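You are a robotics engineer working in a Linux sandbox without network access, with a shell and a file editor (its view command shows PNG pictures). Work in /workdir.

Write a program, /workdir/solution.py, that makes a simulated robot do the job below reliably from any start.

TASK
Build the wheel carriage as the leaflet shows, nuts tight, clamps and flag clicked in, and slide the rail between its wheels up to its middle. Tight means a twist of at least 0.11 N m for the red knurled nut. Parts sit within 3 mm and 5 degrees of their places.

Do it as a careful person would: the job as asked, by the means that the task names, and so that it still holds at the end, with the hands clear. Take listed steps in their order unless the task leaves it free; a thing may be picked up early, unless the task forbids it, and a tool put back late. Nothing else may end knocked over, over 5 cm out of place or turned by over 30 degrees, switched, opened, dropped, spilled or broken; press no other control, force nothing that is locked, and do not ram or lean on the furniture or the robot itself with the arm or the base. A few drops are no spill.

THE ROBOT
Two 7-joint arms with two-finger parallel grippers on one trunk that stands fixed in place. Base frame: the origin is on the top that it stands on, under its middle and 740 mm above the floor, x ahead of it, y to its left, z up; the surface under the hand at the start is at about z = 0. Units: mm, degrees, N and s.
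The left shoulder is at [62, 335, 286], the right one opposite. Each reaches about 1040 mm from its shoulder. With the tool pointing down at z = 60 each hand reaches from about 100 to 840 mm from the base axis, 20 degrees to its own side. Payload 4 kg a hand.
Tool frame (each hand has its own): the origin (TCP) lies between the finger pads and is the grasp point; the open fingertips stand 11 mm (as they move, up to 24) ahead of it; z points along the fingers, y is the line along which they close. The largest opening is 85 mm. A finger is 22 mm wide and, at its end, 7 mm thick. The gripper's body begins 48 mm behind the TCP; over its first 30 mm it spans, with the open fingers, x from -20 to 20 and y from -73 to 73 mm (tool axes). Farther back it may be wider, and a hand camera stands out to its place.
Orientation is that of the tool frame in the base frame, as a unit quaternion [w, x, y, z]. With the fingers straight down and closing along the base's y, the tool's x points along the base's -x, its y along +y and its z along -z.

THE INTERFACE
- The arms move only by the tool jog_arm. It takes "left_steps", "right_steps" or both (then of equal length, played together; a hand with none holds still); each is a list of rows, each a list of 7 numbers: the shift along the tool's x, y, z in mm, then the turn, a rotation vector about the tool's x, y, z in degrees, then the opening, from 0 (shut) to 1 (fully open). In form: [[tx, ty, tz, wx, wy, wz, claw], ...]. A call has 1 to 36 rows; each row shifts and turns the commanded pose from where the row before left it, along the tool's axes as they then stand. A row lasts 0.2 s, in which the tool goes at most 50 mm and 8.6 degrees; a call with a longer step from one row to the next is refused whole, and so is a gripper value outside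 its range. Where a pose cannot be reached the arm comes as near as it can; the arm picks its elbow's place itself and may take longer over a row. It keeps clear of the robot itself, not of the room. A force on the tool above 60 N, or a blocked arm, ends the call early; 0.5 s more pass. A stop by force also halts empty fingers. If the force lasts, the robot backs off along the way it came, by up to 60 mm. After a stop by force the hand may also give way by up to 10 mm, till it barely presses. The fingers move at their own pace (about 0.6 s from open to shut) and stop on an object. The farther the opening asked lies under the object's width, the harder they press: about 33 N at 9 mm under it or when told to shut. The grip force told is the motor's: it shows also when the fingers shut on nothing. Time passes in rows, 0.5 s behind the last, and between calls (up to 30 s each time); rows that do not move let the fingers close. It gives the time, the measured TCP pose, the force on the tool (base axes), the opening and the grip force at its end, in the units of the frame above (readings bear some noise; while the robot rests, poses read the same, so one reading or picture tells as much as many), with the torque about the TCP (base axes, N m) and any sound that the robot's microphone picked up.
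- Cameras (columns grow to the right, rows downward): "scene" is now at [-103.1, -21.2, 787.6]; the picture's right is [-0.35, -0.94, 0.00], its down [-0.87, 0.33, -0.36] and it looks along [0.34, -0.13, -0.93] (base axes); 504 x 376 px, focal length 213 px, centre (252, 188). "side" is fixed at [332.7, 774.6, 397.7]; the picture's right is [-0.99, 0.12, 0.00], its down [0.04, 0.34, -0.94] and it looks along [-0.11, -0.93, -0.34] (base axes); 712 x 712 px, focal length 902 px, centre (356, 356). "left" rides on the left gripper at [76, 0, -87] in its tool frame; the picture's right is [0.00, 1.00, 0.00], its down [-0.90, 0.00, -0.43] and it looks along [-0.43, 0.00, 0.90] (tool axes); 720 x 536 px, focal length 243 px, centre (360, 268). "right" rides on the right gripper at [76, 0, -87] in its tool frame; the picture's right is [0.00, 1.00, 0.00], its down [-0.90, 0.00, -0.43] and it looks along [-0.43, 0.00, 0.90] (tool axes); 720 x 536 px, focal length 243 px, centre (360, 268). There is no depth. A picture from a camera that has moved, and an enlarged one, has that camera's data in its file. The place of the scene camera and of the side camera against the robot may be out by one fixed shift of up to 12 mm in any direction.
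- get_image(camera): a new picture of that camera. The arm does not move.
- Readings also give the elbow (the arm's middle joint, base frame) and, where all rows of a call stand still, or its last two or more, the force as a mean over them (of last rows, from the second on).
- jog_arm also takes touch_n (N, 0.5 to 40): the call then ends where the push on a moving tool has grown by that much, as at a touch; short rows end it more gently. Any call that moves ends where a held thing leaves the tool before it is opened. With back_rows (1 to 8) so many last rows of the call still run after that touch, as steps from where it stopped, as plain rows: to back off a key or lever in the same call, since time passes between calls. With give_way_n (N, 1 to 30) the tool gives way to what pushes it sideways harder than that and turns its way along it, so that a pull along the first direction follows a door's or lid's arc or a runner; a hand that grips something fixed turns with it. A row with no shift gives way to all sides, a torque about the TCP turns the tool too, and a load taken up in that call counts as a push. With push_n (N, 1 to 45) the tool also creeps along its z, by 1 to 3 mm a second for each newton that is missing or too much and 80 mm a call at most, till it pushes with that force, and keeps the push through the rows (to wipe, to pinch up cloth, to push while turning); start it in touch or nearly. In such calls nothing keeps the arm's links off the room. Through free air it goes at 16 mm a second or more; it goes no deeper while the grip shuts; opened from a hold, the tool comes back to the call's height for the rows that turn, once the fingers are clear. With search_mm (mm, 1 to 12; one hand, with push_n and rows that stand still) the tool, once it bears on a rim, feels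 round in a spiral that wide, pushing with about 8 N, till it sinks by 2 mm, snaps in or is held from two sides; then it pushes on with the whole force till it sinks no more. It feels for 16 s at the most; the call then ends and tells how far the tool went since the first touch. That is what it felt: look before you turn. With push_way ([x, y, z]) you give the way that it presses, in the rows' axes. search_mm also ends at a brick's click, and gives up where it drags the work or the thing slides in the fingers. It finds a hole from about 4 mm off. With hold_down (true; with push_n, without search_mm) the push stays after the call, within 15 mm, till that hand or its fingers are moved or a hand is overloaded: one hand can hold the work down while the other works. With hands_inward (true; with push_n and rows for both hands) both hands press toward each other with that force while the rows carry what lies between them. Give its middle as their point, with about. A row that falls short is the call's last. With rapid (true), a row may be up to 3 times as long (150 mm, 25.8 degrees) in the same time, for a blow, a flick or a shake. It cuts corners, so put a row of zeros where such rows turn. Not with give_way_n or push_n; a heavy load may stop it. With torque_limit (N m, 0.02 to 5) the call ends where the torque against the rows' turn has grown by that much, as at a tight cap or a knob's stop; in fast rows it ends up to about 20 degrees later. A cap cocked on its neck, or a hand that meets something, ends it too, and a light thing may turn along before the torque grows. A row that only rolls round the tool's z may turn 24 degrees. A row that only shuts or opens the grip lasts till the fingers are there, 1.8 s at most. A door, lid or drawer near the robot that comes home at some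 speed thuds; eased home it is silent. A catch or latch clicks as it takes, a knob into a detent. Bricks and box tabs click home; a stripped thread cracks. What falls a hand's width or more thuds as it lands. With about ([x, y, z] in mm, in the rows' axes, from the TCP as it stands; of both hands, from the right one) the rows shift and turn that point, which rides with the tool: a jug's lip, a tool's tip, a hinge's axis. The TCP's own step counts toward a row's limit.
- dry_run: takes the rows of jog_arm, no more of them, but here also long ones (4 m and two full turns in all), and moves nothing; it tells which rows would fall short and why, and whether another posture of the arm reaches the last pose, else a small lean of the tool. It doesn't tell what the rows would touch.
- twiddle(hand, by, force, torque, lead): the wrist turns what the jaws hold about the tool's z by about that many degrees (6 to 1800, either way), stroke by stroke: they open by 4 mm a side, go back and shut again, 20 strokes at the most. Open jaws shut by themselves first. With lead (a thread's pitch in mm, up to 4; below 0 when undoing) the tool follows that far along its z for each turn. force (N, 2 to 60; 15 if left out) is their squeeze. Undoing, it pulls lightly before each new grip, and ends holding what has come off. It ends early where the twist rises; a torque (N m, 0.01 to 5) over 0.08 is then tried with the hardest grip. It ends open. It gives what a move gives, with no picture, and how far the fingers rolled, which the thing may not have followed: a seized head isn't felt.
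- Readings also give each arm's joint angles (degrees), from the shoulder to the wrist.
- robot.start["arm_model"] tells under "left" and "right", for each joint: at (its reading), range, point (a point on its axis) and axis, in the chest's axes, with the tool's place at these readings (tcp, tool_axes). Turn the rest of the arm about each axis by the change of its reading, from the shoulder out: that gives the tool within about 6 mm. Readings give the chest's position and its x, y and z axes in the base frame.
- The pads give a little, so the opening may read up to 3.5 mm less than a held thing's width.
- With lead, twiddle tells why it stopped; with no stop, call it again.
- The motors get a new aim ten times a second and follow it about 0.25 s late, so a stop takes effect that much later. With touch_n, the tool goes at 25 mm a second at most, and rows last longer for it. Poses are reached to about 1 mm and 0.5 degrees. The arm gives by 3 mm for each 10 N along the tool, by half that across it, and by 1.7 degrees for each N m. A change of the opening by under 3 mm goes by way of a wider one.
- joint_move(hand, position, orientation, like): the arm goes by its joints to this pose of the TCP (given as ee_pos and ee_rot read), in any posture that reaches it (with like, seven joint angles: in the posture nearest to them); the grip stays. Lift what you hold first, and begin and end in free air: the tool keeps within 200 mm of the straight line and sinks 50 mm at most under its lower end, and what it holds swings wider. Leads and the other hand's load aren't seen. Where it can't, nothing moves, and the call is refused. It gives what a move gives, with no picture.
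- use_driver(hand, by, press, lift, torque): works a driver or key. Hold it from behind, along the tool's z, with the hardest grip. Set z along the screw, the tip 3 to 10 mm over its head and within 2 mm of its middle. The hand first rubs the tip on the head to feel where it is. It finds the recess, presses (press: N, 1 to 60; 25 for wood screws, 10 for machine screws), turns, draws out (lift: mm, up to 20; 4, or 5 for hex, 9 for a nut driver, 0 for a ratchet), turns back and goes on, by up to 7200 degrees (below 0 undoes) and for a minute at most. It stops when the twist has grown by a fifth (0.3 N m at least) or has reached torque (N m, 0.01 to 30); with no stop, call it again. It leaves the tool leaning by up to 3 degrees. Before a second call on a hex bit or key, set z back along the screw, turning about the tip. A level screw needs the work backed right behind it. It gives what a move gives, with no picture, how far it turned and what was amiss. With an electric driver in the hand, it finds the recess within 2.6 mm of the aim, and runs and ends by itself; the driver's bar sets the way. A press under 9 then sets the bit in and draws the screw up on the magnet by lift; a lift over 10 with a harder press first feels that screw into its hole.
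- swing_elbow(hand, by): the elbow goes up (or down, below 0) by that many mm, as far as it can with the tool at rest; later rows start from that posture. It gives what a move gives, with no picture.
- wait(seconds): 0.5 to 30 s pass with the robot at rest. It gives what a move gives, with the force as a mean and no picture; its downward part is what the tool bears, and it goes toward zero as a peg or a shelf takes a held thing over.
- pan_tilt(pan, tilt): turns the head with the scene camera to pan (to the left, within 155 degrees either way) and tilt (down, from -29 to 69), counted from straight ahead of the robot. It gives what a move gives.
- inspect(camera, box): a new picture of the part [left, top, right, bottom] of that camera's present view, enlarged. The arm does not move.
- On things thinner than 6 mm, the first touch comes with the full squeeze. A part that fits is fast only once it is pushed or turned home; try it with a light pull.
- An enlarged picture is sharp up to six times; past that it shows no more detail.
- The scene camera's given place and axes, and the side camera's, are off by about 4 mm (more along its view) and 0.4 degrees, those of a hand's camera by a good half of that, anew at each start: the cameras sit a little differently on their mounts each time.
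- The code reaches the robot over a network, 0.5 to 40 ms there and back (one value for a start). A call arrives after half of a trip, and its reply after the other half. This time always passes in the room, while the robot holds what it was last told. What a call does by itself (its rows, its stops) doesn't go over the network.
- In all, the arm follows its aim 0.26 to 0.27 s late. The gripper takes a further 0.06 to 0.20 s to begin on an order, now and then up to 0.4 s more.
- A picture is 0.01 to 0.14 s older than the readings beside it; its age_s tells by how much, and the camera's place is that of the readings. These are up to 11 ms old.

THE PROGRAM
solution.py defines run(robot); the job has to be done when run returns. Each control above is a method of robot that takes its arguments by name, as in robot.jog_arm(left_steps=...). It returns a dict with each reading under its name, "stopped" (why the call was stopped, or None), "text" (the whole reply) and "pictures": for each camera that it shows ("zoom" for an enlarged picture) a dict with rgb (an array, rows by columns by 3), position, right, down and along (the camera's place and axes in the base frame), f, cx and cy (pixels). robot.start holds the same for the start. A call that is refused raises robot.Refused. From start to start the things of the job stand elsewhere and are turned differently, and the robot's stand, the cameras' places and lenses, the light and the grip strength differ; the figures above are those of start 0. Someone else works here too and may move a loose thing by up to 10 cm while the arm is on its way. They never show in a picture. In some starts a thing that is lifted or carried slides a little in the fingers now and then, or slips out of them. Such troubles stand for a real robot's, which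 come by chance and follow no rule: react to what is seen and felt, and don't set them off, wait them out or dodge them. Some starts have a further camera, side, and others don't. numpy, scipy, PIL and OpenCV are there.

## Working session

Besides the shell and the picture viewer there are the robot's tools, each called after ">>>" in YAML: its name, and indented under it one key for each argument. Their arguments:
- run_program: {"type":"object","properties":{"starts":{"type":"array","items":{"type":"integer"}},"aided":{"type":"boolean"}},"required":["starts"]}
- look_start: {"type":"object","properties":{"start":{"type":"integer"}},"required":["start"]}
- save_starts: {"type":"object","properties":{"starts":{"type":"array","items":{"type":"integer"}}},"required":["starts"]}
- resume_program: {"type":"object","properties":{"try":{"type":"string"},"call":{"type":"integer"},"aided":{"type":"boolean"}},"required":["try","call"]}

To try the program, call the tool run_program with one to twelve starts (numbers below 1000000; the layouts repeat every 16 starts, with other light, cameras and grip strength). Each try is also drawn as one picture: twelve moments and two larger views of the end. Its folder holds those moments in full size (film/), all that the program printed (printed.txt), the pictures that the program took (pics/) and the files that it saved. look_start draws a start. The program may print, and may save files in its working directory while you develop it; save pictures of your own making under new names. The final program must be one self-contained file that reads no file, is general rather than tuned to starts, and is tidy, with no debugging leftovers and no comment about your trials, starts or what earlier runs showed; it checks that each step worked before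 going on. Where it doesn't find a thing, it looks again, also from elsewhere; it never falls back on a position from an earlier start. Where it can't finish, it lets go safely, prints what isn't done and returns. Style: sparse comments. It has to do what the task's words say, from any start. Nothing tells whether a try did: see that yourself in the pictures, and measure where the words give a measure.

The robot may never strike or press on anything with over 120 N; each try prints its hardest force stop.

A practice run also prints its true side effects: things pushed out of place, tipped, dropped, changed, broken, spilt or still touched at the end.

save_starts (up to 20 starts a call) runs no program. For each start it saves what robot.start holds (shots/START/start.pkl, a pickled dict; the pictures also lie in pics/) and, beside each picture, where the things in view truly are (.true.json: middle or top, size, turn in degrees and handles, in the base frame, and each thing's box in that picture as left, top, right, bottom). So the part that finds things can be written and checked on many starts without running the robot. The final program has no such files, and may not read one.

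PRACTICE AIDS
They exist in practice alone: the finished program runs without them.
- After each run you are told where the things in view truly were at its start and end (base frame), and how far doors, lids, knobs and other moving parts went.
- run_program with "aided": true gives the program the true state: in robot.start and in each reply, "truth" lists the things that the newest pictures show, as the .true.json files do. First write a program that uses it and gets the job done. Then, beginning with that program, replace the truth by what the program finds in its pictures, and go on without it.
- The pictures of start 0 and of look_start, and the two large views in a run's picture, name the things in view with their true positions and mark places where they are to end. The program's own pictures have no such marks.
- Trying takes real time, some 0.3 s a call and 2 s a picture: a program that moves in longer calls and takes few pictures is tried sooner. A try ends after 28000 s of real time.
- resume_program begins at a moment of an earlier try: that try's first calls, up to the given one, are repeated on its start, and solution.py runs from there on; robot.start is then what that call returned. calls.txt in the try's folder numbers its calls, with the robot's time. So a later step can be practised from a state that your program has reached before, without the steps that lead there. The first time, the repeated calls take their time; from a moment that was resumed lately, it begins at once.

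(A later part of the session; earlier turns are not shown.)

View /workdir/v/a.png

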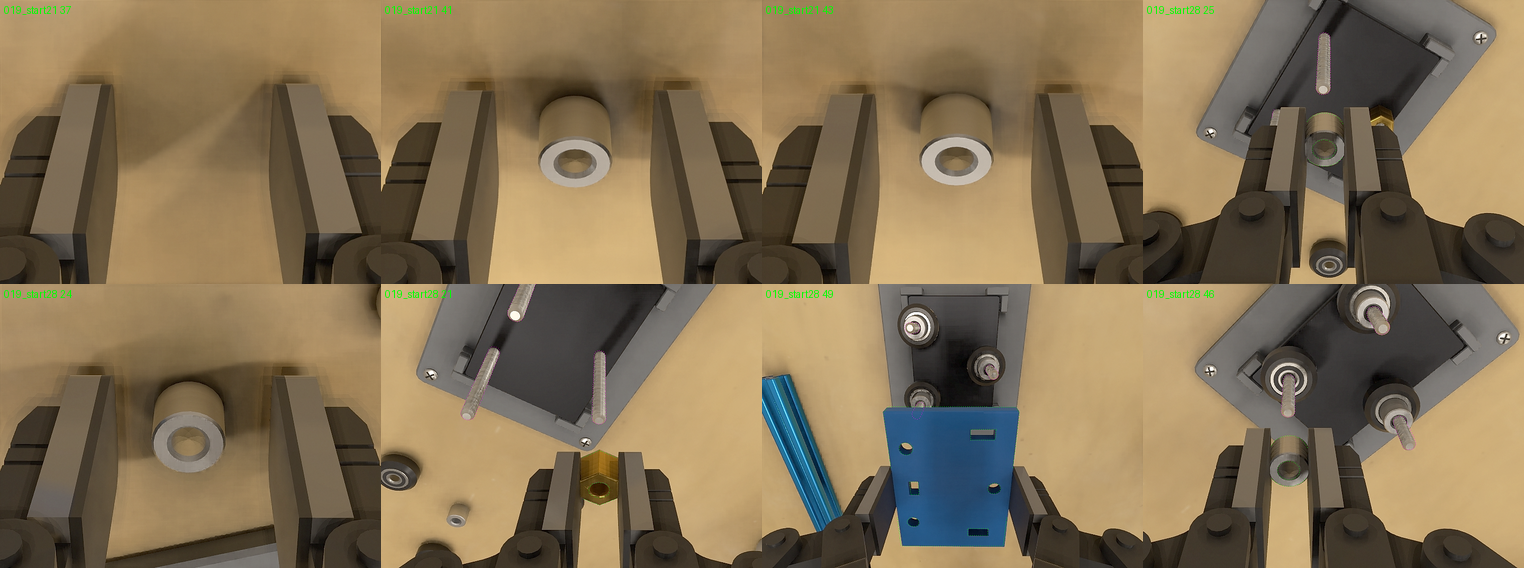

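```bash
cd /workdir; wc -l dev/p*.py; ls
```

```text
  305 dev/p1_core.py
  235 dev/p2_arm.py
   92 dev/p3_room.py
  227 dev/p4_things.py
  230 dev/p5_cell.py
  287 dev/p6_handling.py
  255 dev/p7_build.py
 1631 total
dev
log.txt
mk.sh
mont.py
pics
runs
shots
solution.py
start0
v
```

```bash
cd /workdir; cat dev/p6*
```

```text
# ---------------------------------------------------------------- finding and holding parts

PAD = 11.0
MOST_LEAN = 60.0
Place = collections.namedtuple("Place", "paths solids floor")
Place.__doc__ = """Where a part is to go: its poses on each way there, what stands near, and the lowest level for the fingertips."""


class Slipped(Trouble):
    """The part has left the fingers."""


def pads_on_face(grip, angle, floors):
    """Lays the pads on a part's faces, turned by an angle about the closing line, with their tips above the floors.

    A floor is the row (normal, -level) in the part's frame. Gives the tool's pose in that frame and a price.
    """
    T = downward([0, 0, 0], grip.direction, angle)
    x, y, z = T[:3, :3].T
    middle = (grip.low + grip.high) / 2 * UP
    face = np.array([a * grip.length * heading(grip.direction) + b * (grip.high - grip.low) * UP
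                     for a, b in itertools.product(np.linspace(-0.5, 0.5, 9), repeat=2)])
    aside = np.arange(-9, 9.1)
    depth = np.full(len(aside), (face @ z).max() + 2)
    for *normal, offset in floors:
        height = (middle + aside[:, None] * x) @ normal + offset - PAD * abs(x @ normal) - (grip.width / 2 + 8) * abs(y @ normal)
        depth = np.minimum(depth, height / -(z @ normal))
    covered = (ramp(PAD - abs(face @ x - aside[:, None]), 0, 2) * ramp(depth[:, None] - face @ z, 0, 2)).mean(1)
    k = np.argmax(covered - 0.02 * abs(aside))
    tips = middle + aside[k] * x + depth[k] * z
    return at(T, tips - tip_length(grip.width) * z), grip.price + 2 * (1 - covered[k]) + 40 * max(0.3 - covered[k], 0)


def floor_in(pose, height):
    """A level of the room in a part's frame."""
    return pose[2] - [0, 0, 0, height]


class Handler(Cell):
    """Finds loose parts, picks them up and puts them down."""

    def __init__(self, robot):
        super().__init__(robot)
        self.tray, self.bad_grasps = None, []
        self.span = self.grasped = None

    def floors(self, kind, point):
        """The levels on which a part near a point may rest."""
        if kind is PLATE:
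            return [15, 0]
        if self.tray is None:
            return [5.5, 0] if kind in (CLAMP, FLAG) else [0]
        return [5.5] if self.tray.gap(np.r_[point[:2], 2]) < 0 else [0]

    def scan(self, point, yaw=None):
        """Notes the parts that lie round a point."""
        if not self.view_from(point, 230, yaw):
            return
        covers = [solid.corners for solid in (*self.trunk, *self.furniture[:1], Solid(self.jig, 84, 62, 64))]
        kinds = [kind for kind in KINDS if self.wanted[kind]]
        found = spot(self.arm.look(point, 340), kinds, covers, self.floors)
        if self.wanted[RAIL] and not any(thing.kind is RAIL for thing in found + self.things):
            found += spot(self.arm.picture(), [RAIL], covers, self.floors)
        for thing in found:
            rivals = [other for other in self.things if other.kind is thing.kind and thing.meets(other)]
            if norm((thing.middle - self.jig[:3, 3])[:2]) < 480 and all(thing.score > other.score for other in rivals):
                self.things = [other for other in self.things if other not in rivals] + [thing]

    def lookouts(self, wider=False):
        """Points round the jig from above which the bench is seen."""
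        cells = [(-230, -110), (-230, 110), (0, 110), (230, 110), (230, -110), (0, -110)]
        if wider:
            cells = [(-115, 0), (115, 0), (350, 0), (350, -220), (115, -220), (-115, -220), (-350, -220), (-350, 0), (-300, 200), (300, 200)]
        return [moved(self.jig, [u, v, 0]) for u, v in cells]

    def survey(self):
        for point in self.lookouts():
            self.scan(point)
        plate = self.find(PLATE)
        if plate.pose[2, 3] > 10:
            frame = level(*plate.pose[:2, 3], 0, bearing(plate.pose[:2, 0]))
            self.tray = Solid(frame @ shift(36), 160, 70, 5.5)
            self.fixtures = [self.tray, Solid(frame, 60, 40, 15),
                             *(Solid(frame @ shift(u, v), 10, 12, 12) for u, v in ((65, -16), (100, -16), (82, 20)))]

    def examine(self, thing):
        """Looks at a part from close by, and from a second side unless it is a ring that stands on the bench."""
        kind, near, views = thing.kind, thing.middle, []
        self.arm.opening = max(self.arm.opening, 36)
        for _ in range(2):
            yaw = bearing(self.arm.aim[:2, 0]) + 90 * np.sign(-self.arm.sign * self.arm.joints[6] or 1) if views else None
            if not self.view_from(near, 130 if kind.large else 90, yaw, 0, [self.arm] if views else None):
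                break
            views.append(self.arm.look(near, max(3 * kind.radius, 80)))
            seen = locate(views, kind, near, self.floors(kind, near))
            if seen is None:
                return False
            thing.pose, thing.score, near = seen.pose, 1 + seen.score, seen.middle
            if kind.large or kind.ring and seen.tilt < 1 and seen.score > 1.15:
                break
        return bool(views)

    def find(self, kind):
        """A loose part of a kind, seen from close by. Where parts are missing, the bench is searched again."""
        lookouts = [(point, None) for point in self.lookouts() + self.lookouts(wider=True)]
        lookouts += [(point, bearing(point) + 90) for point in self.lookouts()]
        failures = []
        for searched in range(len(lookouts) + 1):
            while len(known := self.known(kind)) == self.wanted[kind] or known and searched >= 6:
                thing = min(known, key=lambda thing: norm(thing.middle - self.jig[:3, 3]))
                near = thing.middle
                repeated = sum(norm((near - other)[:2]) < 12 for other in failures)
                if repeated < 2 + searched // 10 and self.examine(thing):
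                    return thing
                self.things.remove(thing)
                failures.append(near)
                if not repeated and len(failures) < 4:
                    self.scan(near * [1, 1, 0])
            if lookouts:
                k = np.argmin([norm(point - self.arm.aim[:3, 3]) for point, _ in lookouts[:max(6 - searched, 1)]])
                self.scan(*lookouts.pop(k))
        raise Trouble(f"no {kind.name} is to be found")

    def holds(self, thing, place):
        """The ways to hold a part where it lies and at a place, as (price, poses that it may count as, hold, grip)."""
        kind, goal, found = thing.kind, place.paths[0][-1], []
        copies = kind.copies(thing.pose)
        for poses, grip in itertools.product([copies] if thing.tilt < 0.1 else [[T] for T in copies], kind.grips):
            pose, own = poses[0], np.array([0, 0, 1, -grip.lowest])
            if abs(pose[2, :3] @ heading(grip.direction + 90)) > 0.3:
                continue
            floors = [floor_in(pose, 1.2), own if thing.tilt < 20 else floor_in(pose, kind.bottom(pose) + 1.2),
                      own if place.floor is None else floor_in(goal, place.floor)]
            for angle in np.arange(-180, 180, 11.25):
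                way = downward([0, 0, 0], grip.direction, angle)[:3, 2]
                leans = np.array([angle_between(T[:3, :3] @ way, -UP) for T in (pose, goal)])
                if leans.max() < MOST_LEAN:
                    hold, price = pads_on_face(grip, angle, floors)
                    found.append((price + leans.mean() / 9 + leans[1] / 20 * (place.floor is None), poses, hold, grip))
        return sorted(found, key=lambda one: one[0])

    def ways(self, paths, hold, opening, solids, change):
        """The options of taking a hand along one of a part's paths."""
        options, shape = [], hand_shape(round(opening))
        for path in paths:
            poses = [T @ hold for T in path]
            efforts = [(arm, effort) for arm in self.usable() if (effort := self.effort(arm, poses, change)) is not None]
            if efforts and (gap := gaps(solids, poses, shape, 5).min()) > 0:
                options += [Option(effort + 3 * shortage(gap, 5), arm, poses, part=path[-1]) for arm, effort in efforts]
        return options

    def grasps(self, thing, place):
        """The options of picking a part up so that the same hand can bring it to a place."""
        options, solids = [], self.solids(but=thing)
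        for price, poses, hold, grip in self.holds(thing, place):
            if price > min((option.price + 1.5 for option in options), default=22):
                break
            picks = []
            for room, extra in ((14, 0), (8, 1)):
                paths = [[shift(*-35 * (T @ hold)[:3, 2]) @ raised(T, 12), raised(T, 12), T] for T in poses]
                picks += [way._replace(price=way.price + extra, opening=grip.width + room)
                          for way in self.ways(paths, hold, grip.width + room, solids, 2.5)]
                if min((way.price for way in picks), default=9) < 1:
                    break
            puts = self.ways(place.paths, hold, grip.width + 8, place.solids, 0.2) if picks else []
            for pick in picks:
                if onward := [put.price for put in puts if put.arm is pick.arm]:
                    again = sum(3 * np.exp(-norm(rotvec(inv(T) @ pick.poses[-1])) / 30)
                                for T in self.bad_grasps if norm(T[:3, 3] - pick.poses[-1][:3, 3]) < 20)
                    options.append(pick._replace(price=price + pick.price + min(onward) + again, hold=hold, grip=grip))
        return options

    def bench_place(self, thing, rest, drop=0.0):
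        """Free spots on the bench, within easy reach, where a part can be put down."""
        spots = [self.jig @ shift(u, v) for u in range(-280, 281, 35) for v in range(-175, 176, 35)]
        room = gaps(self.solids(but=thing), spots, np.c_[disc(thing.kind.radius + 8, 3, 16), np.zeros(16)], 20)
        prices = [4 * shortage(gap, FAR) + norm(T[:3, 3] - thing.middle) / 200 + norm(T[:3, 3] - self.jig[:3, 3]) / 200
                  + 8 * shortage(min(norm((T[:3, 3] - arm.shoulder)[:2]) for arm in self.arms), 300) + 50 * (gap < 10)
                  for T, gap in zip(spots, room)]
        chosen = []
        for k in np.argsort(prices):
            if len(chosen) < 3 and all(norm(spots[k][:3, 3] - T[:3, 3]) > 100 for T in chosen):
                chosen.append(spots[k])
        ends = [raised(T, drop) @ turn(z=yaw) @ rest for T in chosen for yaw in range(0, 360, 30)]
        return Place([[raised(T, 25), T] for T in ends], self.solids(but=thing), 1.2)

    def pick(self, thing, options):
        """Closes the fingers on a part and lifts it."""
        kind, best = thing.kind, self.take_best(options)
        if best is None:
            raise Trouble(f"the {kind.name} cannot be reached")
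        arm, (above, near, grasp), grip = best.arm, best.poses, best.grip
        touched = arm.follow(arm.steps(above, near, 5) + arm.steps(near, grasp, 3), 2, touch_n=5)
        if touched and arm.pose[2, 3] > grasp[2, 3] + 2:
            self.bad_grasps += [grasp, grasp @ turn(z=180)]
            raise Trouble(f"the fingers met something above the {kind.name}")
        view = arm.look(thing.middle, max(2.4 * kind.radius, 45))
        _, pose = refine([view], kind, best.part, [1.5, 1.5, 0, 0, 0, 3 * bool(kind.period)])
        if presence(view, kind, pose) < (0.15 if kind is FLAG else 0.35) or norm(pose[:3, 3] - best.part[:3, 3]) > 4.5:
            raise Trouble(f"the {kind.name} is not between the fingers")
        part = inv(view.tool) @ pose
        middle, closing = moved(part, kind.middle), part[:3, :3] @ heading(grip.direction + 90)
        square = swing_to(closing, [0, np.sign(closing[1]), 0])
        self.grasped = arm.grip(0)
        if not grip.width - 4 < self.grasped < grip.width + 1.5:
            arm.grip(best.opening)
            raise Trouble(f"the fingers did not close on the {kind.name} as they should")
        self.things = [other for other in self.things if not thing.meets(other)]
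        thing.hold, self.held, self.span = inv(shift(middle[0], 0, middle[2]) @ square @ shift(*-middle) @ part), thing, grip.width
        arm.follow(arm.steps(arm.aim, near, 4) + arm.steps(near, above, 18))
        self.still_held()

    def still_held(self):
        thing = self.held
        if self.arm.width < self.grasped - 4:
            self.held = None
            raise Slipped(f"the {thing.kind.name} slipped out of the fingers")
        thing.pose = self.arm.pose @ inv(thing.hold)

    def check_hold(self, view):
        """Measures how the part sits in the fingers now."""
        thing, kind = self.held, self.held.kind
        pose, axes = view.tool @ inv(thing.hold), turn(z=bearing(view.tool[:2, 1]))
        share, seen = refine([view], kind, pose, [0.3, 1, 0, 0, 0, 0], axes)
        if norm(seen[:3, 3] - pose[:3, 3]) > 1 or share < 0.4:
            fits = [refine([view], kind, raised(pose, -sunk), [0.3, 0.7, 4, 4, 0, 0], axes) for sunk in (0, 3, 6)]
            slid = max(fits, key=lambda fit: fit[0] + presence(view, kind, fit[1]))
            share, seen = slid if slid[0] > share + 0.05 else (share, seen)
        if share > 0.25:
            thing.hold = inv(seen) @ view.tool

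    def carry(self, place):
        """Takes the held part to the start of one of a place's paths. Gives its pose at the end."""
        self.still_held()
        best = self.take_best(self.ways(place.paths, self.held.hold, self.span + 8, place.solids, 0))
        self.still_held()
        if best is None:
            raise Trouble(f"the {self.held.kind.name} cannot be brought to its place")
        return best.part

    def lower(self, pose, pace, force):
        """Takes the held part towards a pose till it touches. Gives the height that it then has above the pose."""
        self.arm.line(pose @ self.held.hold, pace, 1, touch_n=force)
        self.still_held()
        return self.held.pose[2, 3] - pose[2, 3]

    def let_go(self, rise):
        self.arm.grip(self.span + 8)
        self.held = None
        self.arm.line(raised(self.arm.aim, rise), 15)

    def put_down(self, place):
        thing, pose = self.held, self.carry(place)
        self.check_hold(self.arm.look(thing.middle, max(2.4 * thing.kind.radius, 45)))
        self.lower(raised(pose, -3 * (thing.kind.bottom(pose) < 1)), 2, 3)
        self.let_go(45)
        thing.pose = raised(thing.pose, -thing.kind.bottom(thing.pose))
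        self.things.append(thing)

    def fetch(self, kind, place_for):
        """Picks up a part for a place. One that lies wrongly or out of the way is first put down elsewhere."""
        for _ in range(5):
            thing = self.find(kind)
            if kind.ring and kind is not NUT and thing.tilt > 150:
                thing.pose = thing.pose @ shift(*kind.middle) @ HEAD @ shift(*-kind.middle)
            place = place_for(thing)
            if thing.tilt < 30 and (options := self.grasps(thing, place)):
                return self.pick(thing, options)
            rest = kind.rests[int(thing.tilt > 135 and not kind.large)][0]
            places = [self.bench_place(thing, rest, drop) for drop in (0, 7)[:1 + kind.ring]]
            options, place = min(((self.grasps(thing, place), place) for place in places),
                                 key=lambda one: min((option.price for option in one[0]), default=np.inf))
            self.pick(thing, options)
            self.put_down(place)
        raise Trouble(f"the {kind.name} cannot be taken the right way up")

    def back_off(self):
        """Draws the hand clear and puts down what it holds."""
        arm = self.arm
        if self.held is None:
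            arm.grip(min(max(arm.opening, arm.width + 6), FULL_OPENING))
        arm.line(arm.within_reach(raised(arm.aim, max(125 - arm.aim[2, 3], 0))), 5, 1, touch_n=15)
        if self.held is not None:
            with contextlib.suppress(Slipped):
                self.put_down(self.bench_place(self.held, self.held.kind.rests[0][0]))
```

```bash
cd /workdir; cat dev/p7*
```

```text
# ---------------------------------------------------------------- the job

DECK, RAIL_LEVEL, NUT_LEVEL = 46.0, 21.0, 52.0
OVERHEAD = 88.0
RAIL_GRIP = 64.0
POKES = [np.zeros(3)] * 2 + [radius * heading(a) for radius, first in ((1.2, 0), (2.3, 30)) for a in np.array([0, 180, 60, 240, 120, 300]) + first]


class Builder(Handler):
    """The leaflet's steps. Parts that are built in are kept with their poses in the carriage's frame."""

    def __init__(self, robot):
        super().__init__(robot)
        self.built, self.tops = [], [16.0] * 3

    def prepare(self):
        self.find_workplace()
        for arm in self.arms:
            self.unfold(arm)
            self.park(arm)
        for arm in sorted(self.arms, key=lambda arm: -norm(arm.shoulder - self.jig[:3, 3])):
            if arm.carriage is None:
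                self.calibrate(arm)
        if not self.usable():
            raise Trouble("the jig cannot be measured")
        self.use(self.arm if self.arm.carriage is not None else self.usable()[0])
        self.survey()

    def mounted(self):
        return [Thing(thing.kind, self.arm.carriage @ thing.pose) for thing in self.built]

    def carriage_solids(self, thing, bolt=None):
        """What stands in the way at the carriage, but for the bolt that the fingers straddle."""
        C = self.arm.carriage
        guides = [Solid(C @ shift(a * u, b * v), length, width, 20) for a in (1, -1) for b in (1, -1)
                  for u, v, length, width in ((43, 26, 5, 18), (36.5, 32, 12, 5))]
        bolts = [post(C @ shift(*b), 2.6, BOLT_TIP) for k, b in enumerate(BOLTS) if k != bolt]
        return [*self.surroundings(thing), Solid(C, 80, 58, 16), *guides, *bolts, *(other.solid for other in self.mounted())]

    def measure_carriage(self, view, by_plate):
        """The carriage only rests in the jig and shifts a little, so it is measured before each part."""
        old, covers = self.arm.carriage, self.held.bodies if self.held else []
        if by_plate:
            covers += [body for thing in self.mounted() if thing.pose[2, 3] >= DECK and thing.kind is not PLATE for body in thing.bodies]
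            share, deck = refine([view], PLATE, raised(old, DECK), [1, 1, 0, 0, 0, 1.5], covers=covers)
            new = raised(deck, -DECK)
        else:
            x, share = fit_edges([view], [(bolt_shapes(self.tops), "light")], lambda x: old @ level(*x[:2], 0, x[2]),
                                 np.zeros(3), (1.5, 0.8, 0.5), lambda x: 0.4 * x / [1, 1, 1.5], covers)
            new = old @ level(*x[:2], 0, x[2])
        if share > 0.35:
            for arm in self.arms:
                if arm.carriage is not None:
                    arm.carriage = arm.carriage @ inv(old) @ new

    def bring(self, kind, seat, bolt=None):
        """Fetches a part and holds it above the carriage. Gives the one of its like seats that suits the hand."""
        def place_for(thing):
            seats = kind.copies(self.arm.carriage @ seat)
            return Place([[raised(T, OVERHEAD - seat[2, 3]), T] for T in seats], self.carriage_solids(thing, bolt), None)

        self.fetch(kind, place_for)
        return inv(self.arm.carriage) @ self.carry(place_for(self.held))

    def take_aim(self, seat):
        """From above and a little behind the seat, measures the carriage and how the part is held."""
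        arm, thing = self.arm, self.held
        above = raised(arm.carriage @ seat, OVERHEAD - seat[2, 3]) @ thing.hold
        back = unit(np.cross(above[:3, 1], UP)) * (50 if thing.kind.large else 0)
        arm.line(arm.within_reach(shift(*back) @ above), 12, 2)
        arm.settle()
        self.still_held()
        view = arm.look((thing.middle + moved(arm.carriage, [0, 0, 55])) / 2, 150 if thing.kind.large else 95)
        self.check_hold(view)
        thing.pose = view.tool @ inv(thing.hold)
        self.measure_carriage(view, thing.kind in (CLAMP, FLAG))

    def feel_in(self, seat, entry, entered):
        """Lowers the held part at its seat, and round it, till entered(pose at the mouth) says that it is in."""
        for k, aside in enumerate(POKES):
            if k < 2:
                self.take_aim(seat)
            mouth = shift(*aside) @ raised(self.arm.carriage @ seat, entry - seat[2, 3])
            if self.lower(raised(mouth, 3), 4, 6) < 1.5 and entered(mouth):
                return shift(*aside) @ self.arm.carriage @ seat
            self.arm.line(at(self.arm.aim, self.arm.aim[:3, 3] + 5 * UP), 5)
        raise Trouble(f"the {self.held.kind.name} does not go in")

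    def build_in(self, seat, rise):
        thing = self.held
        self.let_go(rise)
        self.wanted[thing.kind] -= 1
        self.built.append(Thing(thing.kind, seat))

    def thread(self, kind, bolt=None):
        """Puts a ring on a bolt, or the plate on all three, and lowers it till it rests."""
        seat = shift(*(BOLTS[bolt] if bolt is not None else (0, 0)), self.tops[bolt or 0])
        seat = self.bring(kind, seat, bolt)
        pose = self.feel_in(seat, BOLT_TIP, lambda mouth: self.lower(raised(mouth, -6), 1.5, 6) < 2.5)
        for aside in POKES[1:5]:
            short = self.lower(shift(*aside * 0.6) @ raised(pose, -3), 2 if kind is NUT else 4, 7) - 3
            if short < (7 if kind is NUT else 2):
                break
            self.arm.line(raised(self.arm.aim, 2))
        if short > 7:
            raise Trouble(f"the {kind.name} sticks on its bolt")
        self.build_in(raised(seat, short * (kind is NUT)), 0 if kind is NUT else 80 - seat[2, 3])
        for k in range(3) if bolt is None else [bolt]:
            self.tops[k] += kind.size[2]

    def tighten(self, bolt):
        """Turns the nut that was put on last down to the plate."""
        nut = self.built[-1]
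        grasp = downward([0, 0, 3.5 + tip_length(18)], 0)
        upright = self.arm.carriage @ at(nut.pose, [*BOLTS[bolt], nut.pose[2, 3]]) @ grasp
        if angle_between(self.arm.aim[:3, 2], -UP) < 3 and norm(self.arm.aim[:3, 3] - upright[:3, 3]) < 8:
            self.arm.line(downward(upright[:3, 3], bearing(self.arm.aim[:2, 0])), 3, 1, touch_n=6)
        else:
            self.back_off()
            paths = [[raised(T, 40), T] for T in NUT.copies(self.arm.carriage @ nut.pose)]
            best = self.take_best([way._replace(opening=27) for way in self.ways(paths, grasp, 27, self.carriage_solids(None, bolt), 2.5)])
            if best is None:
                raise Trouble("the nut cannot be reached from above")
            self.measure_carriage(self.arm.look(moved(self.arm.carriage, [0, 0, 55]), 95), True)
            self.arm.line(downward((self.arm.carriage @ nut.pose @ grasp)[:3, 3], bearing(self.arm.aim[:2, 0])), 4, 1, touch_n=6)
        arm, tight = self.arm, False
        while not tight and arm.pose[2, 3] > NUT_LEVEL + 1.2 + tip_length(18):
            reply = arm.note(self.robot.twiddle(hand=arm.side, by=1800, lead=0.8, torque=0.17))
            tight = "torque asked for" in (reply["stopped"] or "")
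            if reply["stopped"] and not tight:
                break
        arm.lose_aim()
        arm.opening = 28
        arm.line(raised(arm.aim, 40), 10)
        arm.unwind()
        view = arm.look(moved(arm.carriage, [*BOLTS[bolt], 58]), 70)
        _, seen = refine([view], NUT, arm.carriage @ at(nut.pose, [*BOLTS[bolt], NUT_LEVEL + 1]), [0.5, 0.5, 5, 0, 0, 0])
        nut.pose = at(nut.pose, [*BOLTS[bolt], max(seen[2, 3], NUT_LEVEL)])
        if not tight or seen[2, 3] > NUT_LEVEL + 2.5:
            raise Trouble("the nut is not tight on the plate")

    def click_in(self, kind, slot):
        """Pushes a part's peg into a slot of the top plate till it snaps."""
        def snapped(mouth):
            return self.lower(raised(mouth, -18), 1, 30) < 13.5

        seat = self.bring(kind, shift(*slot, DECK))
        self.feel_in(seat, DECK + 6, snapped)
        self.arm.line(at(self.arm.aim, self.arm.pose[:3, 3]), 2, 1)
        self.build_in(seat, 45)
        self.carriage_height = 78

    def enter_rail(self):
        """Slides the rail's front end in between the wheels."""
        def place_for(thing):
            C = self.arm.carriage
            paths = [[C @ shift(side * u, 0, RAIL_LEVEL + up) @ turn(z=90 + 90 * side) for u, up in ((155, 30), (155, 0), (RAIL_GRIP, 0))]
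                     for side in (1, -1)]
            body = np.c_[RAIL.skin, np.zeros(len(RAIL.skin))]
            paths = [path for path in paths if gaps(self.surroundings(thing), path, body).min() > 2]
            if not paths:
                raise Trouble("there is no room for the rail")
            return Place(paths, self.carriage_solids(thing), None)

        self.fetch(RAIL, place_for)
        arm, rail = self.arm, self.held
        seat = inv(arm.carriage) @ self.carry(place_for(rail))
        self.check_hold(arm.picture())
        for aside in ((0, 0), (0, 1.5), (0, -1.5), (1.2, 0), (-1.2, 0), (0, 3), (0, -3), (0, 4.5)):
            end = arm.carriage @ seat @ shift(0, *aside)
            start = end @ shift(RAIL_GRIP - 150)
            self.lower(start, 4, 6)
            self.lower(end, 3, 7)
            if norm(rail.pose[:3, 3] - end[:3, 3]) < 5:
                self.build_in(inv(arm.carriage) @ rail.pose, 0)
                return
            arm.line(start @ rail.hold, 6)
        raise Trouble("the rail does not go in between the wheels")

    def centre_rail(self):
        """Takes the rail further back and pushes it on, till the picture shows its middle between the wheels."""
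        arm, rail = self.arm, self.built[-1]
        side = -np.sign(rail.pose[0, 0])
        turned = at(inv(arm.carriage) @ arm.aim, [0, 0, 0])
        tips = tip_length(20) * turned[:3, 2] - (4 + PAD * abs(turned[2, 0])) * UP

        def grasp(u):
            return arm.carriage @ at(turned, [u, 0, RAIL_LEVEL] - tips)

        arm.opening = 32
        for _ in range(4):
            u = side * RAIL_GRIP + max(side * rail.pose[0, 3], 0) * side
            arm.line(raised(arm.aim, max(grasp(u)[2, 3] + 40 - arm.aim[2, 3], 0)), 15)
            arm.line(raised(grasp(u), 40), 25, 2)
            view = arm.picture()
            if abs(rail.pose[0, 3]) < 20:
                self.measure_carriage(view, True)
            pose = arm.carriage @ at(rail.pose, [rail.pose[0, 3], 0, RAIL_LEVEL])
            _, seen = refine([view], RAIL, pose, [5, 1, 0, 0, 0, 1], arm.carriage, (6, 3, 1.5, 0.7), [moved(arm.carriage, block(84, 62, 46, 66))])
            rail.pose = inv(arm.carriage) @ seen
            off = rail.pose[0, 3]
            if abs(off) < 1.3:
                return
            u = side * RAIL_GRIP + max(side * off, 0) * side
            arm.line(grasp(u), 5, 1, touch_n=6)
            if not 16 < arm.grip(0) < 22:
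                arm.grip(32)
                raise Trouble("the fingers did not close on the rail as they should")
            start = arm.pose
            arm.line(grasp(u - off), 4, 2, touch_n=12)
            rail.pose = shift((inv(arm.carriage) @ arm.pose - inv(arm.carriage) @ start)[0, 3]) @ rail.pose
            arm.grip(32)
        raise Trouble("the rail does not stay at its middle")

    def steps(self):
        bolts = ["the lone bolt", "the first bolt of the pair", "the second bolt of the pair"]
        steps = [("find the jig and the parts", self.prepare)]
        for kinds in ([HEX, SPACER, SPACER], [WHEEL] * 3, [SPACER] * 3):
            steps += [(f"put a {kind.name} on {bolts[k]}", self.thread, kind, k) for k, kind in enumerate(kinds)]
        steps.append(("put the top plate on", self.thread, PLATE))
        for k in range(3):
            steps += [(f"put a nut on {bolts[k]}", self.thread, NUT, k), (f"tighten the nut on {bolts[k]}", self.tighten, k)]
        steps.append(("click the sensor flag in", self.click_in, FLAG, FLAG_SLOT))
        steps += [("click a belt clamp in", self.click_in, CLAMP, slot) for slot in CLAMP_SLOTS]
        return steps + [("slide the rail in", self.enter_rail), ("bring the rail to its middle", self.centre_rail)]

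    def attempt(self, step, *arguments):
        """Tries a step till it has worked. Gives the last trouble if it does not."""
        last = None
        for _ in range(6):
            try:
                if last and self.jig is not None:
                    self.back_off()
                step(*arguments)
                return None
            except (Trouble, self.robot.Refused) as trouble:
                last = trouble
        return last

    def withdraw(self):
        if self.jig is not None:
            self.attempt(self.back_off)
            self.attempt(self.park, self.arm)


def run(robot):
    builder = Builder(robot)
    steps = builder.steps()
    for k, (_, step, *arguments) in enumerate(steps):
        if trouble := builder.attempt(step, *arguments):
            print(f"Stopped: {trouble}. Not done:", "; ".join(name for name, *_ in steps[k:]) + ".")
            break
    builder.withdraw()
```

```bash
cd /workdir; cat dev/p1* 
```

```text
"""Builds the wheel carriage shown on the leaflet and slides the rail in.

Poses are 4x4 matrices in the base frame. Lengths are in mm, angles in degrees.
"""
import collections
import contextlib
import functools
import itertools

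import cv2
import numpy as np
from scipy.ndimage import gaussian_filter1d, map_coordinates
from scipy.optimize import least_squares
from scipy.spatial.transform import Rotation


class Trouble(Exception):
    """A step went wrong; it may be tried again."""


# ---------------------------------------------------------------- geometry

UP = np.array([0.0, 0.0, 1.0])
inv = np.linalg.inv
norm = np.linalg.norm


def unit(v):
    return np.asarray(v, float) / max(norm(v), 1e-9)


def wrap(angle, period=360.0):
    return (angle + period / 2) % period - period / 2


def bearing(v):
    return np.degrees(np.arctan2(v[1], v[0]))


def heading(angle):
    return np.array([np.cos(np.radians(angle)), np.sin(np.radians(angle)), 0.0])


def angle_between(a, b):
    return np.degrees(np.arccos(np.clip(unit(a) @ unit(b), -1, 1)))


def shift(x=0.0, y=0.0, z=0.0):
    T = np.eye(4)
    T[:3, 3] = x, y, z
    return T


def turn(x=0.0, y=0.0, z=0.0):
    T = np.eye(4)
    T[:3, :3] = cv2.Rodrigues(np.radians(np.array([x, y, z], float)))[0]
    return T


def rotvec(T):
    return np.degrees(Rotation.from_matrix(T[:3, :3]).as_rotvec())


def level(x, y, z, yaw):
    return shift(x, y, z) @ turn(z=yaw)


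def moved(T, points):
    return np.asarray(points, float) @ T[:3, :3].T + T[:3, 3]


def at(T, position):
    T = T.copy()
    T[:3, 3] = position
    return T


def raised(T, by):
    return shift(z=by) @ T


def swing_to(a, b):
    """The least turn that takes direction a to direction b."""
    axis = np.cross(a, b)
    if norm(axis) < 1e-6:
        axis = np.cross(a, [0.6, 0.8, 0.0])
    return turn(*unit(axis) * angle_between(a, b))


def downward(position, yaw, lean=0.0):
    """Tool pointing down, its camera towards yaw; a lean above 0 tips the wrist to the camera's side."""
    return level(*position, yaw) @ turn(y=lean) @ turn(x=180)


def disc(radius, z, corners=32, centre=(0, 0), phase=0.0):
    a = np.radians(phase) + np.arange(corners) * 2 * np.pi / corners
    return np.stack([centre[0] + radius * np.cos(a), centre[1] + radius * np.sin(a), np.full(corners, float(z))], 1)


def oblong(length, width, z, radius=0.0, centre=(0, 0)):
    points = []
    for k, (sx, sy) in enumerate([(1, 1), (-1, 1), (-1, -1), (1, -1)]):
        middle = np.array([centre[0] + sx * (length / 2 - radius), centre[1] + sy * (width / 2 - radius), z])
        points += [middle + radius * heading(90 * k + a) for a in np.linspace(0, 90, 4 if radius else 1)]
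    return np.array(points)


def block(length, width, low, high, radius=0.0, centre=(0, 0)):
    return np.vstack([oblong(length, width, z, radius, centre) for z in (low, high)])


def lathe(*profile, **options):
    return np.vstack([disc(radius, z, **options) for radius, z in profile])


# ---------------------------------------------------------------- pictures

MOUNT = shift(75.7, 0, -87.2) @ turn(y=-25.5) @ turn(z=90)
HAND_PICTURE, HAND_FOCUS = np.array([720, 536]), 243.4


class View:
    """A picture and its camera; error is how the camera really sits on its mount."""

    def __init__(self, picture, error=None):
        self.rgb, self.f = picture["rgb"], picture["f"]
        self.centre = np.array([picture["cx"], picture["cy"]], float)
        u, _, vt = np.linalg.svd(np.stack([picture[k] for k in ("right", "down", "along")], 1))
        self.told = shift(*picture["position"])
        self.told[:3, :3] = u @ vt
        self.tool = self.told @ inv(MOUNT)
        self.covers, self.maps, self.bench = [], {}, None
        self.correct(np.zeros(6) if error is None else error)

    def correct(self, error):
        self.camera = self.told @ shift(*error[:3]) @ turn(*error[3:])
        self.eye = self.camera[:3, 3]

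    def project(self, points):
        p = (np.asarray(points, float) - self.eye) @ self.camera[:3, :3]
        return self.centre + self.f * p[..., :2] / np.maximum(p[..., 2:], 1.0)

    def onto(self, pixels, z):
        """Where the rays through these pixels meet the level z."""
        xy = (np.asarray(pixels, float) - self.centre) / self.f
        ray = np.concatenate([xy, np.ones_like(xy[..., :1])], -1) @ self.camera[:3, :3].T
        return self.eye + ray * (z - self.eye[2]) / np.minimum(ray[..., 2:], -1e-3)

    def pixels_per_mm(self, point):
        return self.f / max((point - self.eye) @ self.camera[:3, 2], 1.0)

    def inside(self, pixels, margin=0):
        size = np.array(self.rgb.shape[1::-1])
        return np.all((pixels > margin) & (pixels < size - margin), -1)

    def cue(self, name):
        """A map that is high on things of the named look."""
        if name not in self.maps:
            r, g, b = np.moveaxis(self.rgb.astype(np.float32) + 6, 2, 0)
            total = r + g + b
            self.maps[name] = {
                "grey": lambda: np.log(b / r),
                "light": lambda: np.log(total),
                "dark": lambda: -np.log(total),
                "blue": lambda: 2 * (b - r) / total,
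                "red": lambda: 2 * (r - g) / total,
                "brass": lambda: np.log(g / b),
            }[name]()
        return self.maps[name]

    def hidden(self, covers=()):
        """The pixels that the fingers or these bodies take up."""
        image = np.zeros(self.rgb.shape[:2], np.uint8)
        for cover in [*self.covers, *covers]:
            if ((cover - self.eye) @ self.camera[:3, 2]).max() > 0:
                paint(image, self.project(cover))
        return cv2.dilate(image, np.ones((5, 5))) > 0

    def likeness(self, kind):
        """From 0 to 1, how much each pixel looks like a kind of part."""
        if "tint" not in self.maps:
            self.maps["tint"] = np.moveaxis(tints(cv2.GaussianBlur(self.rgb, (0, 0), 0.9)) - self.bench, 2, 0)
        if kind not in self.maps:
            self.maps[kind] = np.float32(kind.looks(*self.maps["tint"]) * ~self.hidden())
        return self.maps[kind]

    def flat(self, frame, half, step):
        """Redness, yellowness and lightness on a grid in a frame's level, and where the picture shows it."""
        u, v = np.meshgrid(*(np.arange(-round(h / step), round(h / step) + 1) * step for h in half))
        pixels = self.project(moved(frame, np.stack([u, v, 0 * u], -1))).astype(np.float32) - 0.5
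        rgb = cv2.GaussianBlur(self.rgb, (0, 0), max(0.4 * step * self.pixels_per_mm(frame[:3, 3]), 0.5))
        shown = cv2.remap(np.uint8(~self.hidden()), pixels, None, cv2.INTER_NEAREST) > 0
        return tints(cv2.remap(rgb, pixels, None, cv2.INTER_LINEAR)), shown


def paint(image, pixels):
    """Fills the convex hull of the pixels with ones."""
    return cv2.fillConvexPoly(image, np.int32(16 * np.clip(pixels[hull(pixels)] - 0.5, -2e4, 2e4)), 1, shift=4)


def tints(rgb):
    r, g, b = np.moveaxis(np.log(rgb.astype(np.float32) + 6), -1, 0)
    return np.stack([r - g, g - b, (r + g + b) / 3], -1)


def bench_tint(tint):
    """The tint of the bare bench among these."""
    tint = tint.reshape(-1, 3)
    wood = (abs(tint[:, 0] - 0.25) < 0.25) & (abs(tint[:, 1] - 0.62) < 0.3) & (tint[:, 2] > 3.8)
    return np.median(tint[wood] if wood.any() else tint, 0)


def sample(image, pixels):
    return map_coordinates(image, [pixels[..., 1] - 0.5, pixels[..., 0] - 0.5], order=1, mode="nearest")


def hull(pixels):
    return cv2.convexHull(pixels.astype(np.float32), returnPoints=False).ravel()


def depth_inside(polygon, pixels):
    """How far pixels lie inside a convex polygon."""
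    edge = np.roll(polygon, -1, 0) - polygon
    inward = np.stack([-edge[:, 1], edge[:, 0]], 1) / np.maximum(norm(edge, axis=1), 1e-9)[:, None]
    return np.min(pixels @ inward.T - np.sum(polygon * inward, 1), -1)


def outline(view, T, solids, covers=(), spacing=4.0):
    """Points (in the thing's frame) and picture normals along the visible outline of convex solids."""
    seen = [view.project(moved(T, s)) for s in solids]
    corners = [hull(p) for p in seen]
    polygons = [p[c] for p, c in zip(seen, corners)]
    fronts = [p[hull(p)] for p in (view.project(c) for c in [*covers, *view.covers])]
    points, normals = [], []
    for k, (solid, a) in enumerate(zip(solids, corners)):
        b = np.roll(a, -1)
        edge = seen[k][b] - seen[k][a]
        length = np.maximum(norm(edge, axis=1), 1e-9)
        along = np.r_[0, np.cumsum(length)]
        s = np.arange(spacing / 2, along[-1], max(spacing, along[-1] / 400))
        i = np.searchsorted(along, s) - 1
        t = ((s - along[i]) / length[i])[:, None]
        pixels = seen[k][a[i]] + t * edge[i]
        keep = view.inside(pixels, 3)
        for polygon in polygons[:k] + polygons[k + 1:]:
            keep &= depth_inside(polygon, pixels) < -0.5
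        for polygon in fronts:
            keep &= depth_inside(polygon, pixels) < -4
        points.append((solid[a[i]] * (1 - t) + solid[b[i]] * t)[keep])
        normals.append((edge[i, ::-1] * [1, -1] / length[i, None])[keep])
    return np.vstack(points), np.vstack(normals)


def find_edges(view, cue, pixels, normals, reach):
    """The strongest fall of the cue near each pixel, along its normal. Without a cue any change counts."""
    s = np.arange(-reach - 2, reach + 2.01, 0.5)
    across = normals[:, ::-1] * [1, -1]
    where = pixels[:, None, None] + s[:, None, None] * normals[:, None, None] + np.arange(-2, 3)[:, None] * across[:, None, None]

    def fall(name):
        return -2 * gaussian_filter1d(sample(view.cue(name), where).mean(2), 1.8, axis=1, order=1)

    slope = fall(cue) if cue else np.hypot(fall("light"), fall("grey"))
    k = np.argmax((slope * np.exp(-0.5 * (s / reach) ** 2))[:, 4:-4], 1) + 4
    before, peak, after = (slope[np.arange(len(k)), k + d] for d in (-1, 0, 1))
    offset = np.clip(0.5 * (before - after) / np.minimum(before - 2 * peak + after, -1e-9), -1, 1)
    return pixels + normals * (s[k] + offset / 2)[:, None], peak


def fit_edges(views, shape, pose_of, x, reaches, prior=None, covers=(), adjust=None):
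    """Refines x so that the shape, a list of (solids, cue) at pose_of(x), lies on the pictures' edges.

    Gives x and the share of the outline that lies on an edge. Reaches are in mm.
    """
    x = np.array(x, float)
    share = 0.0
    for reach in reaches:
        if adjust:
            adjust(x)
        T, matches, total = pose_of(x), [], 0
        for view in views:
            scale = view.pixels_per_mm(T[:3, 3])
            for solids, cue in shape:
                points, normals = outline(view, T, solids, covers)
                total += len(points)
                if len(points):
                    found, strength = find_edges(view, cue, view.project(moved(T, points)), normals, max(reach * scale, 2.0))
                    keep = strength > 0.012
                    matches.append((view, points[keep], normals[keep], found[keep], scale))
        if sum(len(m[1]) for m in matches) < 12:
            return x, 0.0

        def misses(v):
            if adjust:
                adjust(v)
            pose = pose_of(v)
            return np.concatenate([np.sum((view.project(moved(pose, p)) - found) * n, 1) / scale
                                   for view, p, n, found, scale in matches])

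        for _ in range(3):
            weight = 1 / np.sqrt(1 + (misses(x) / max(0.1, reach / 4)) ** 2)
            x = least_squares(lambda v: np.r_[misses(v) * weight, prior(v) if prior else []], x, max_nfev=4).x
        share = np.sum(abs(misses(x)) < 0.3) / total
    return x, share
```

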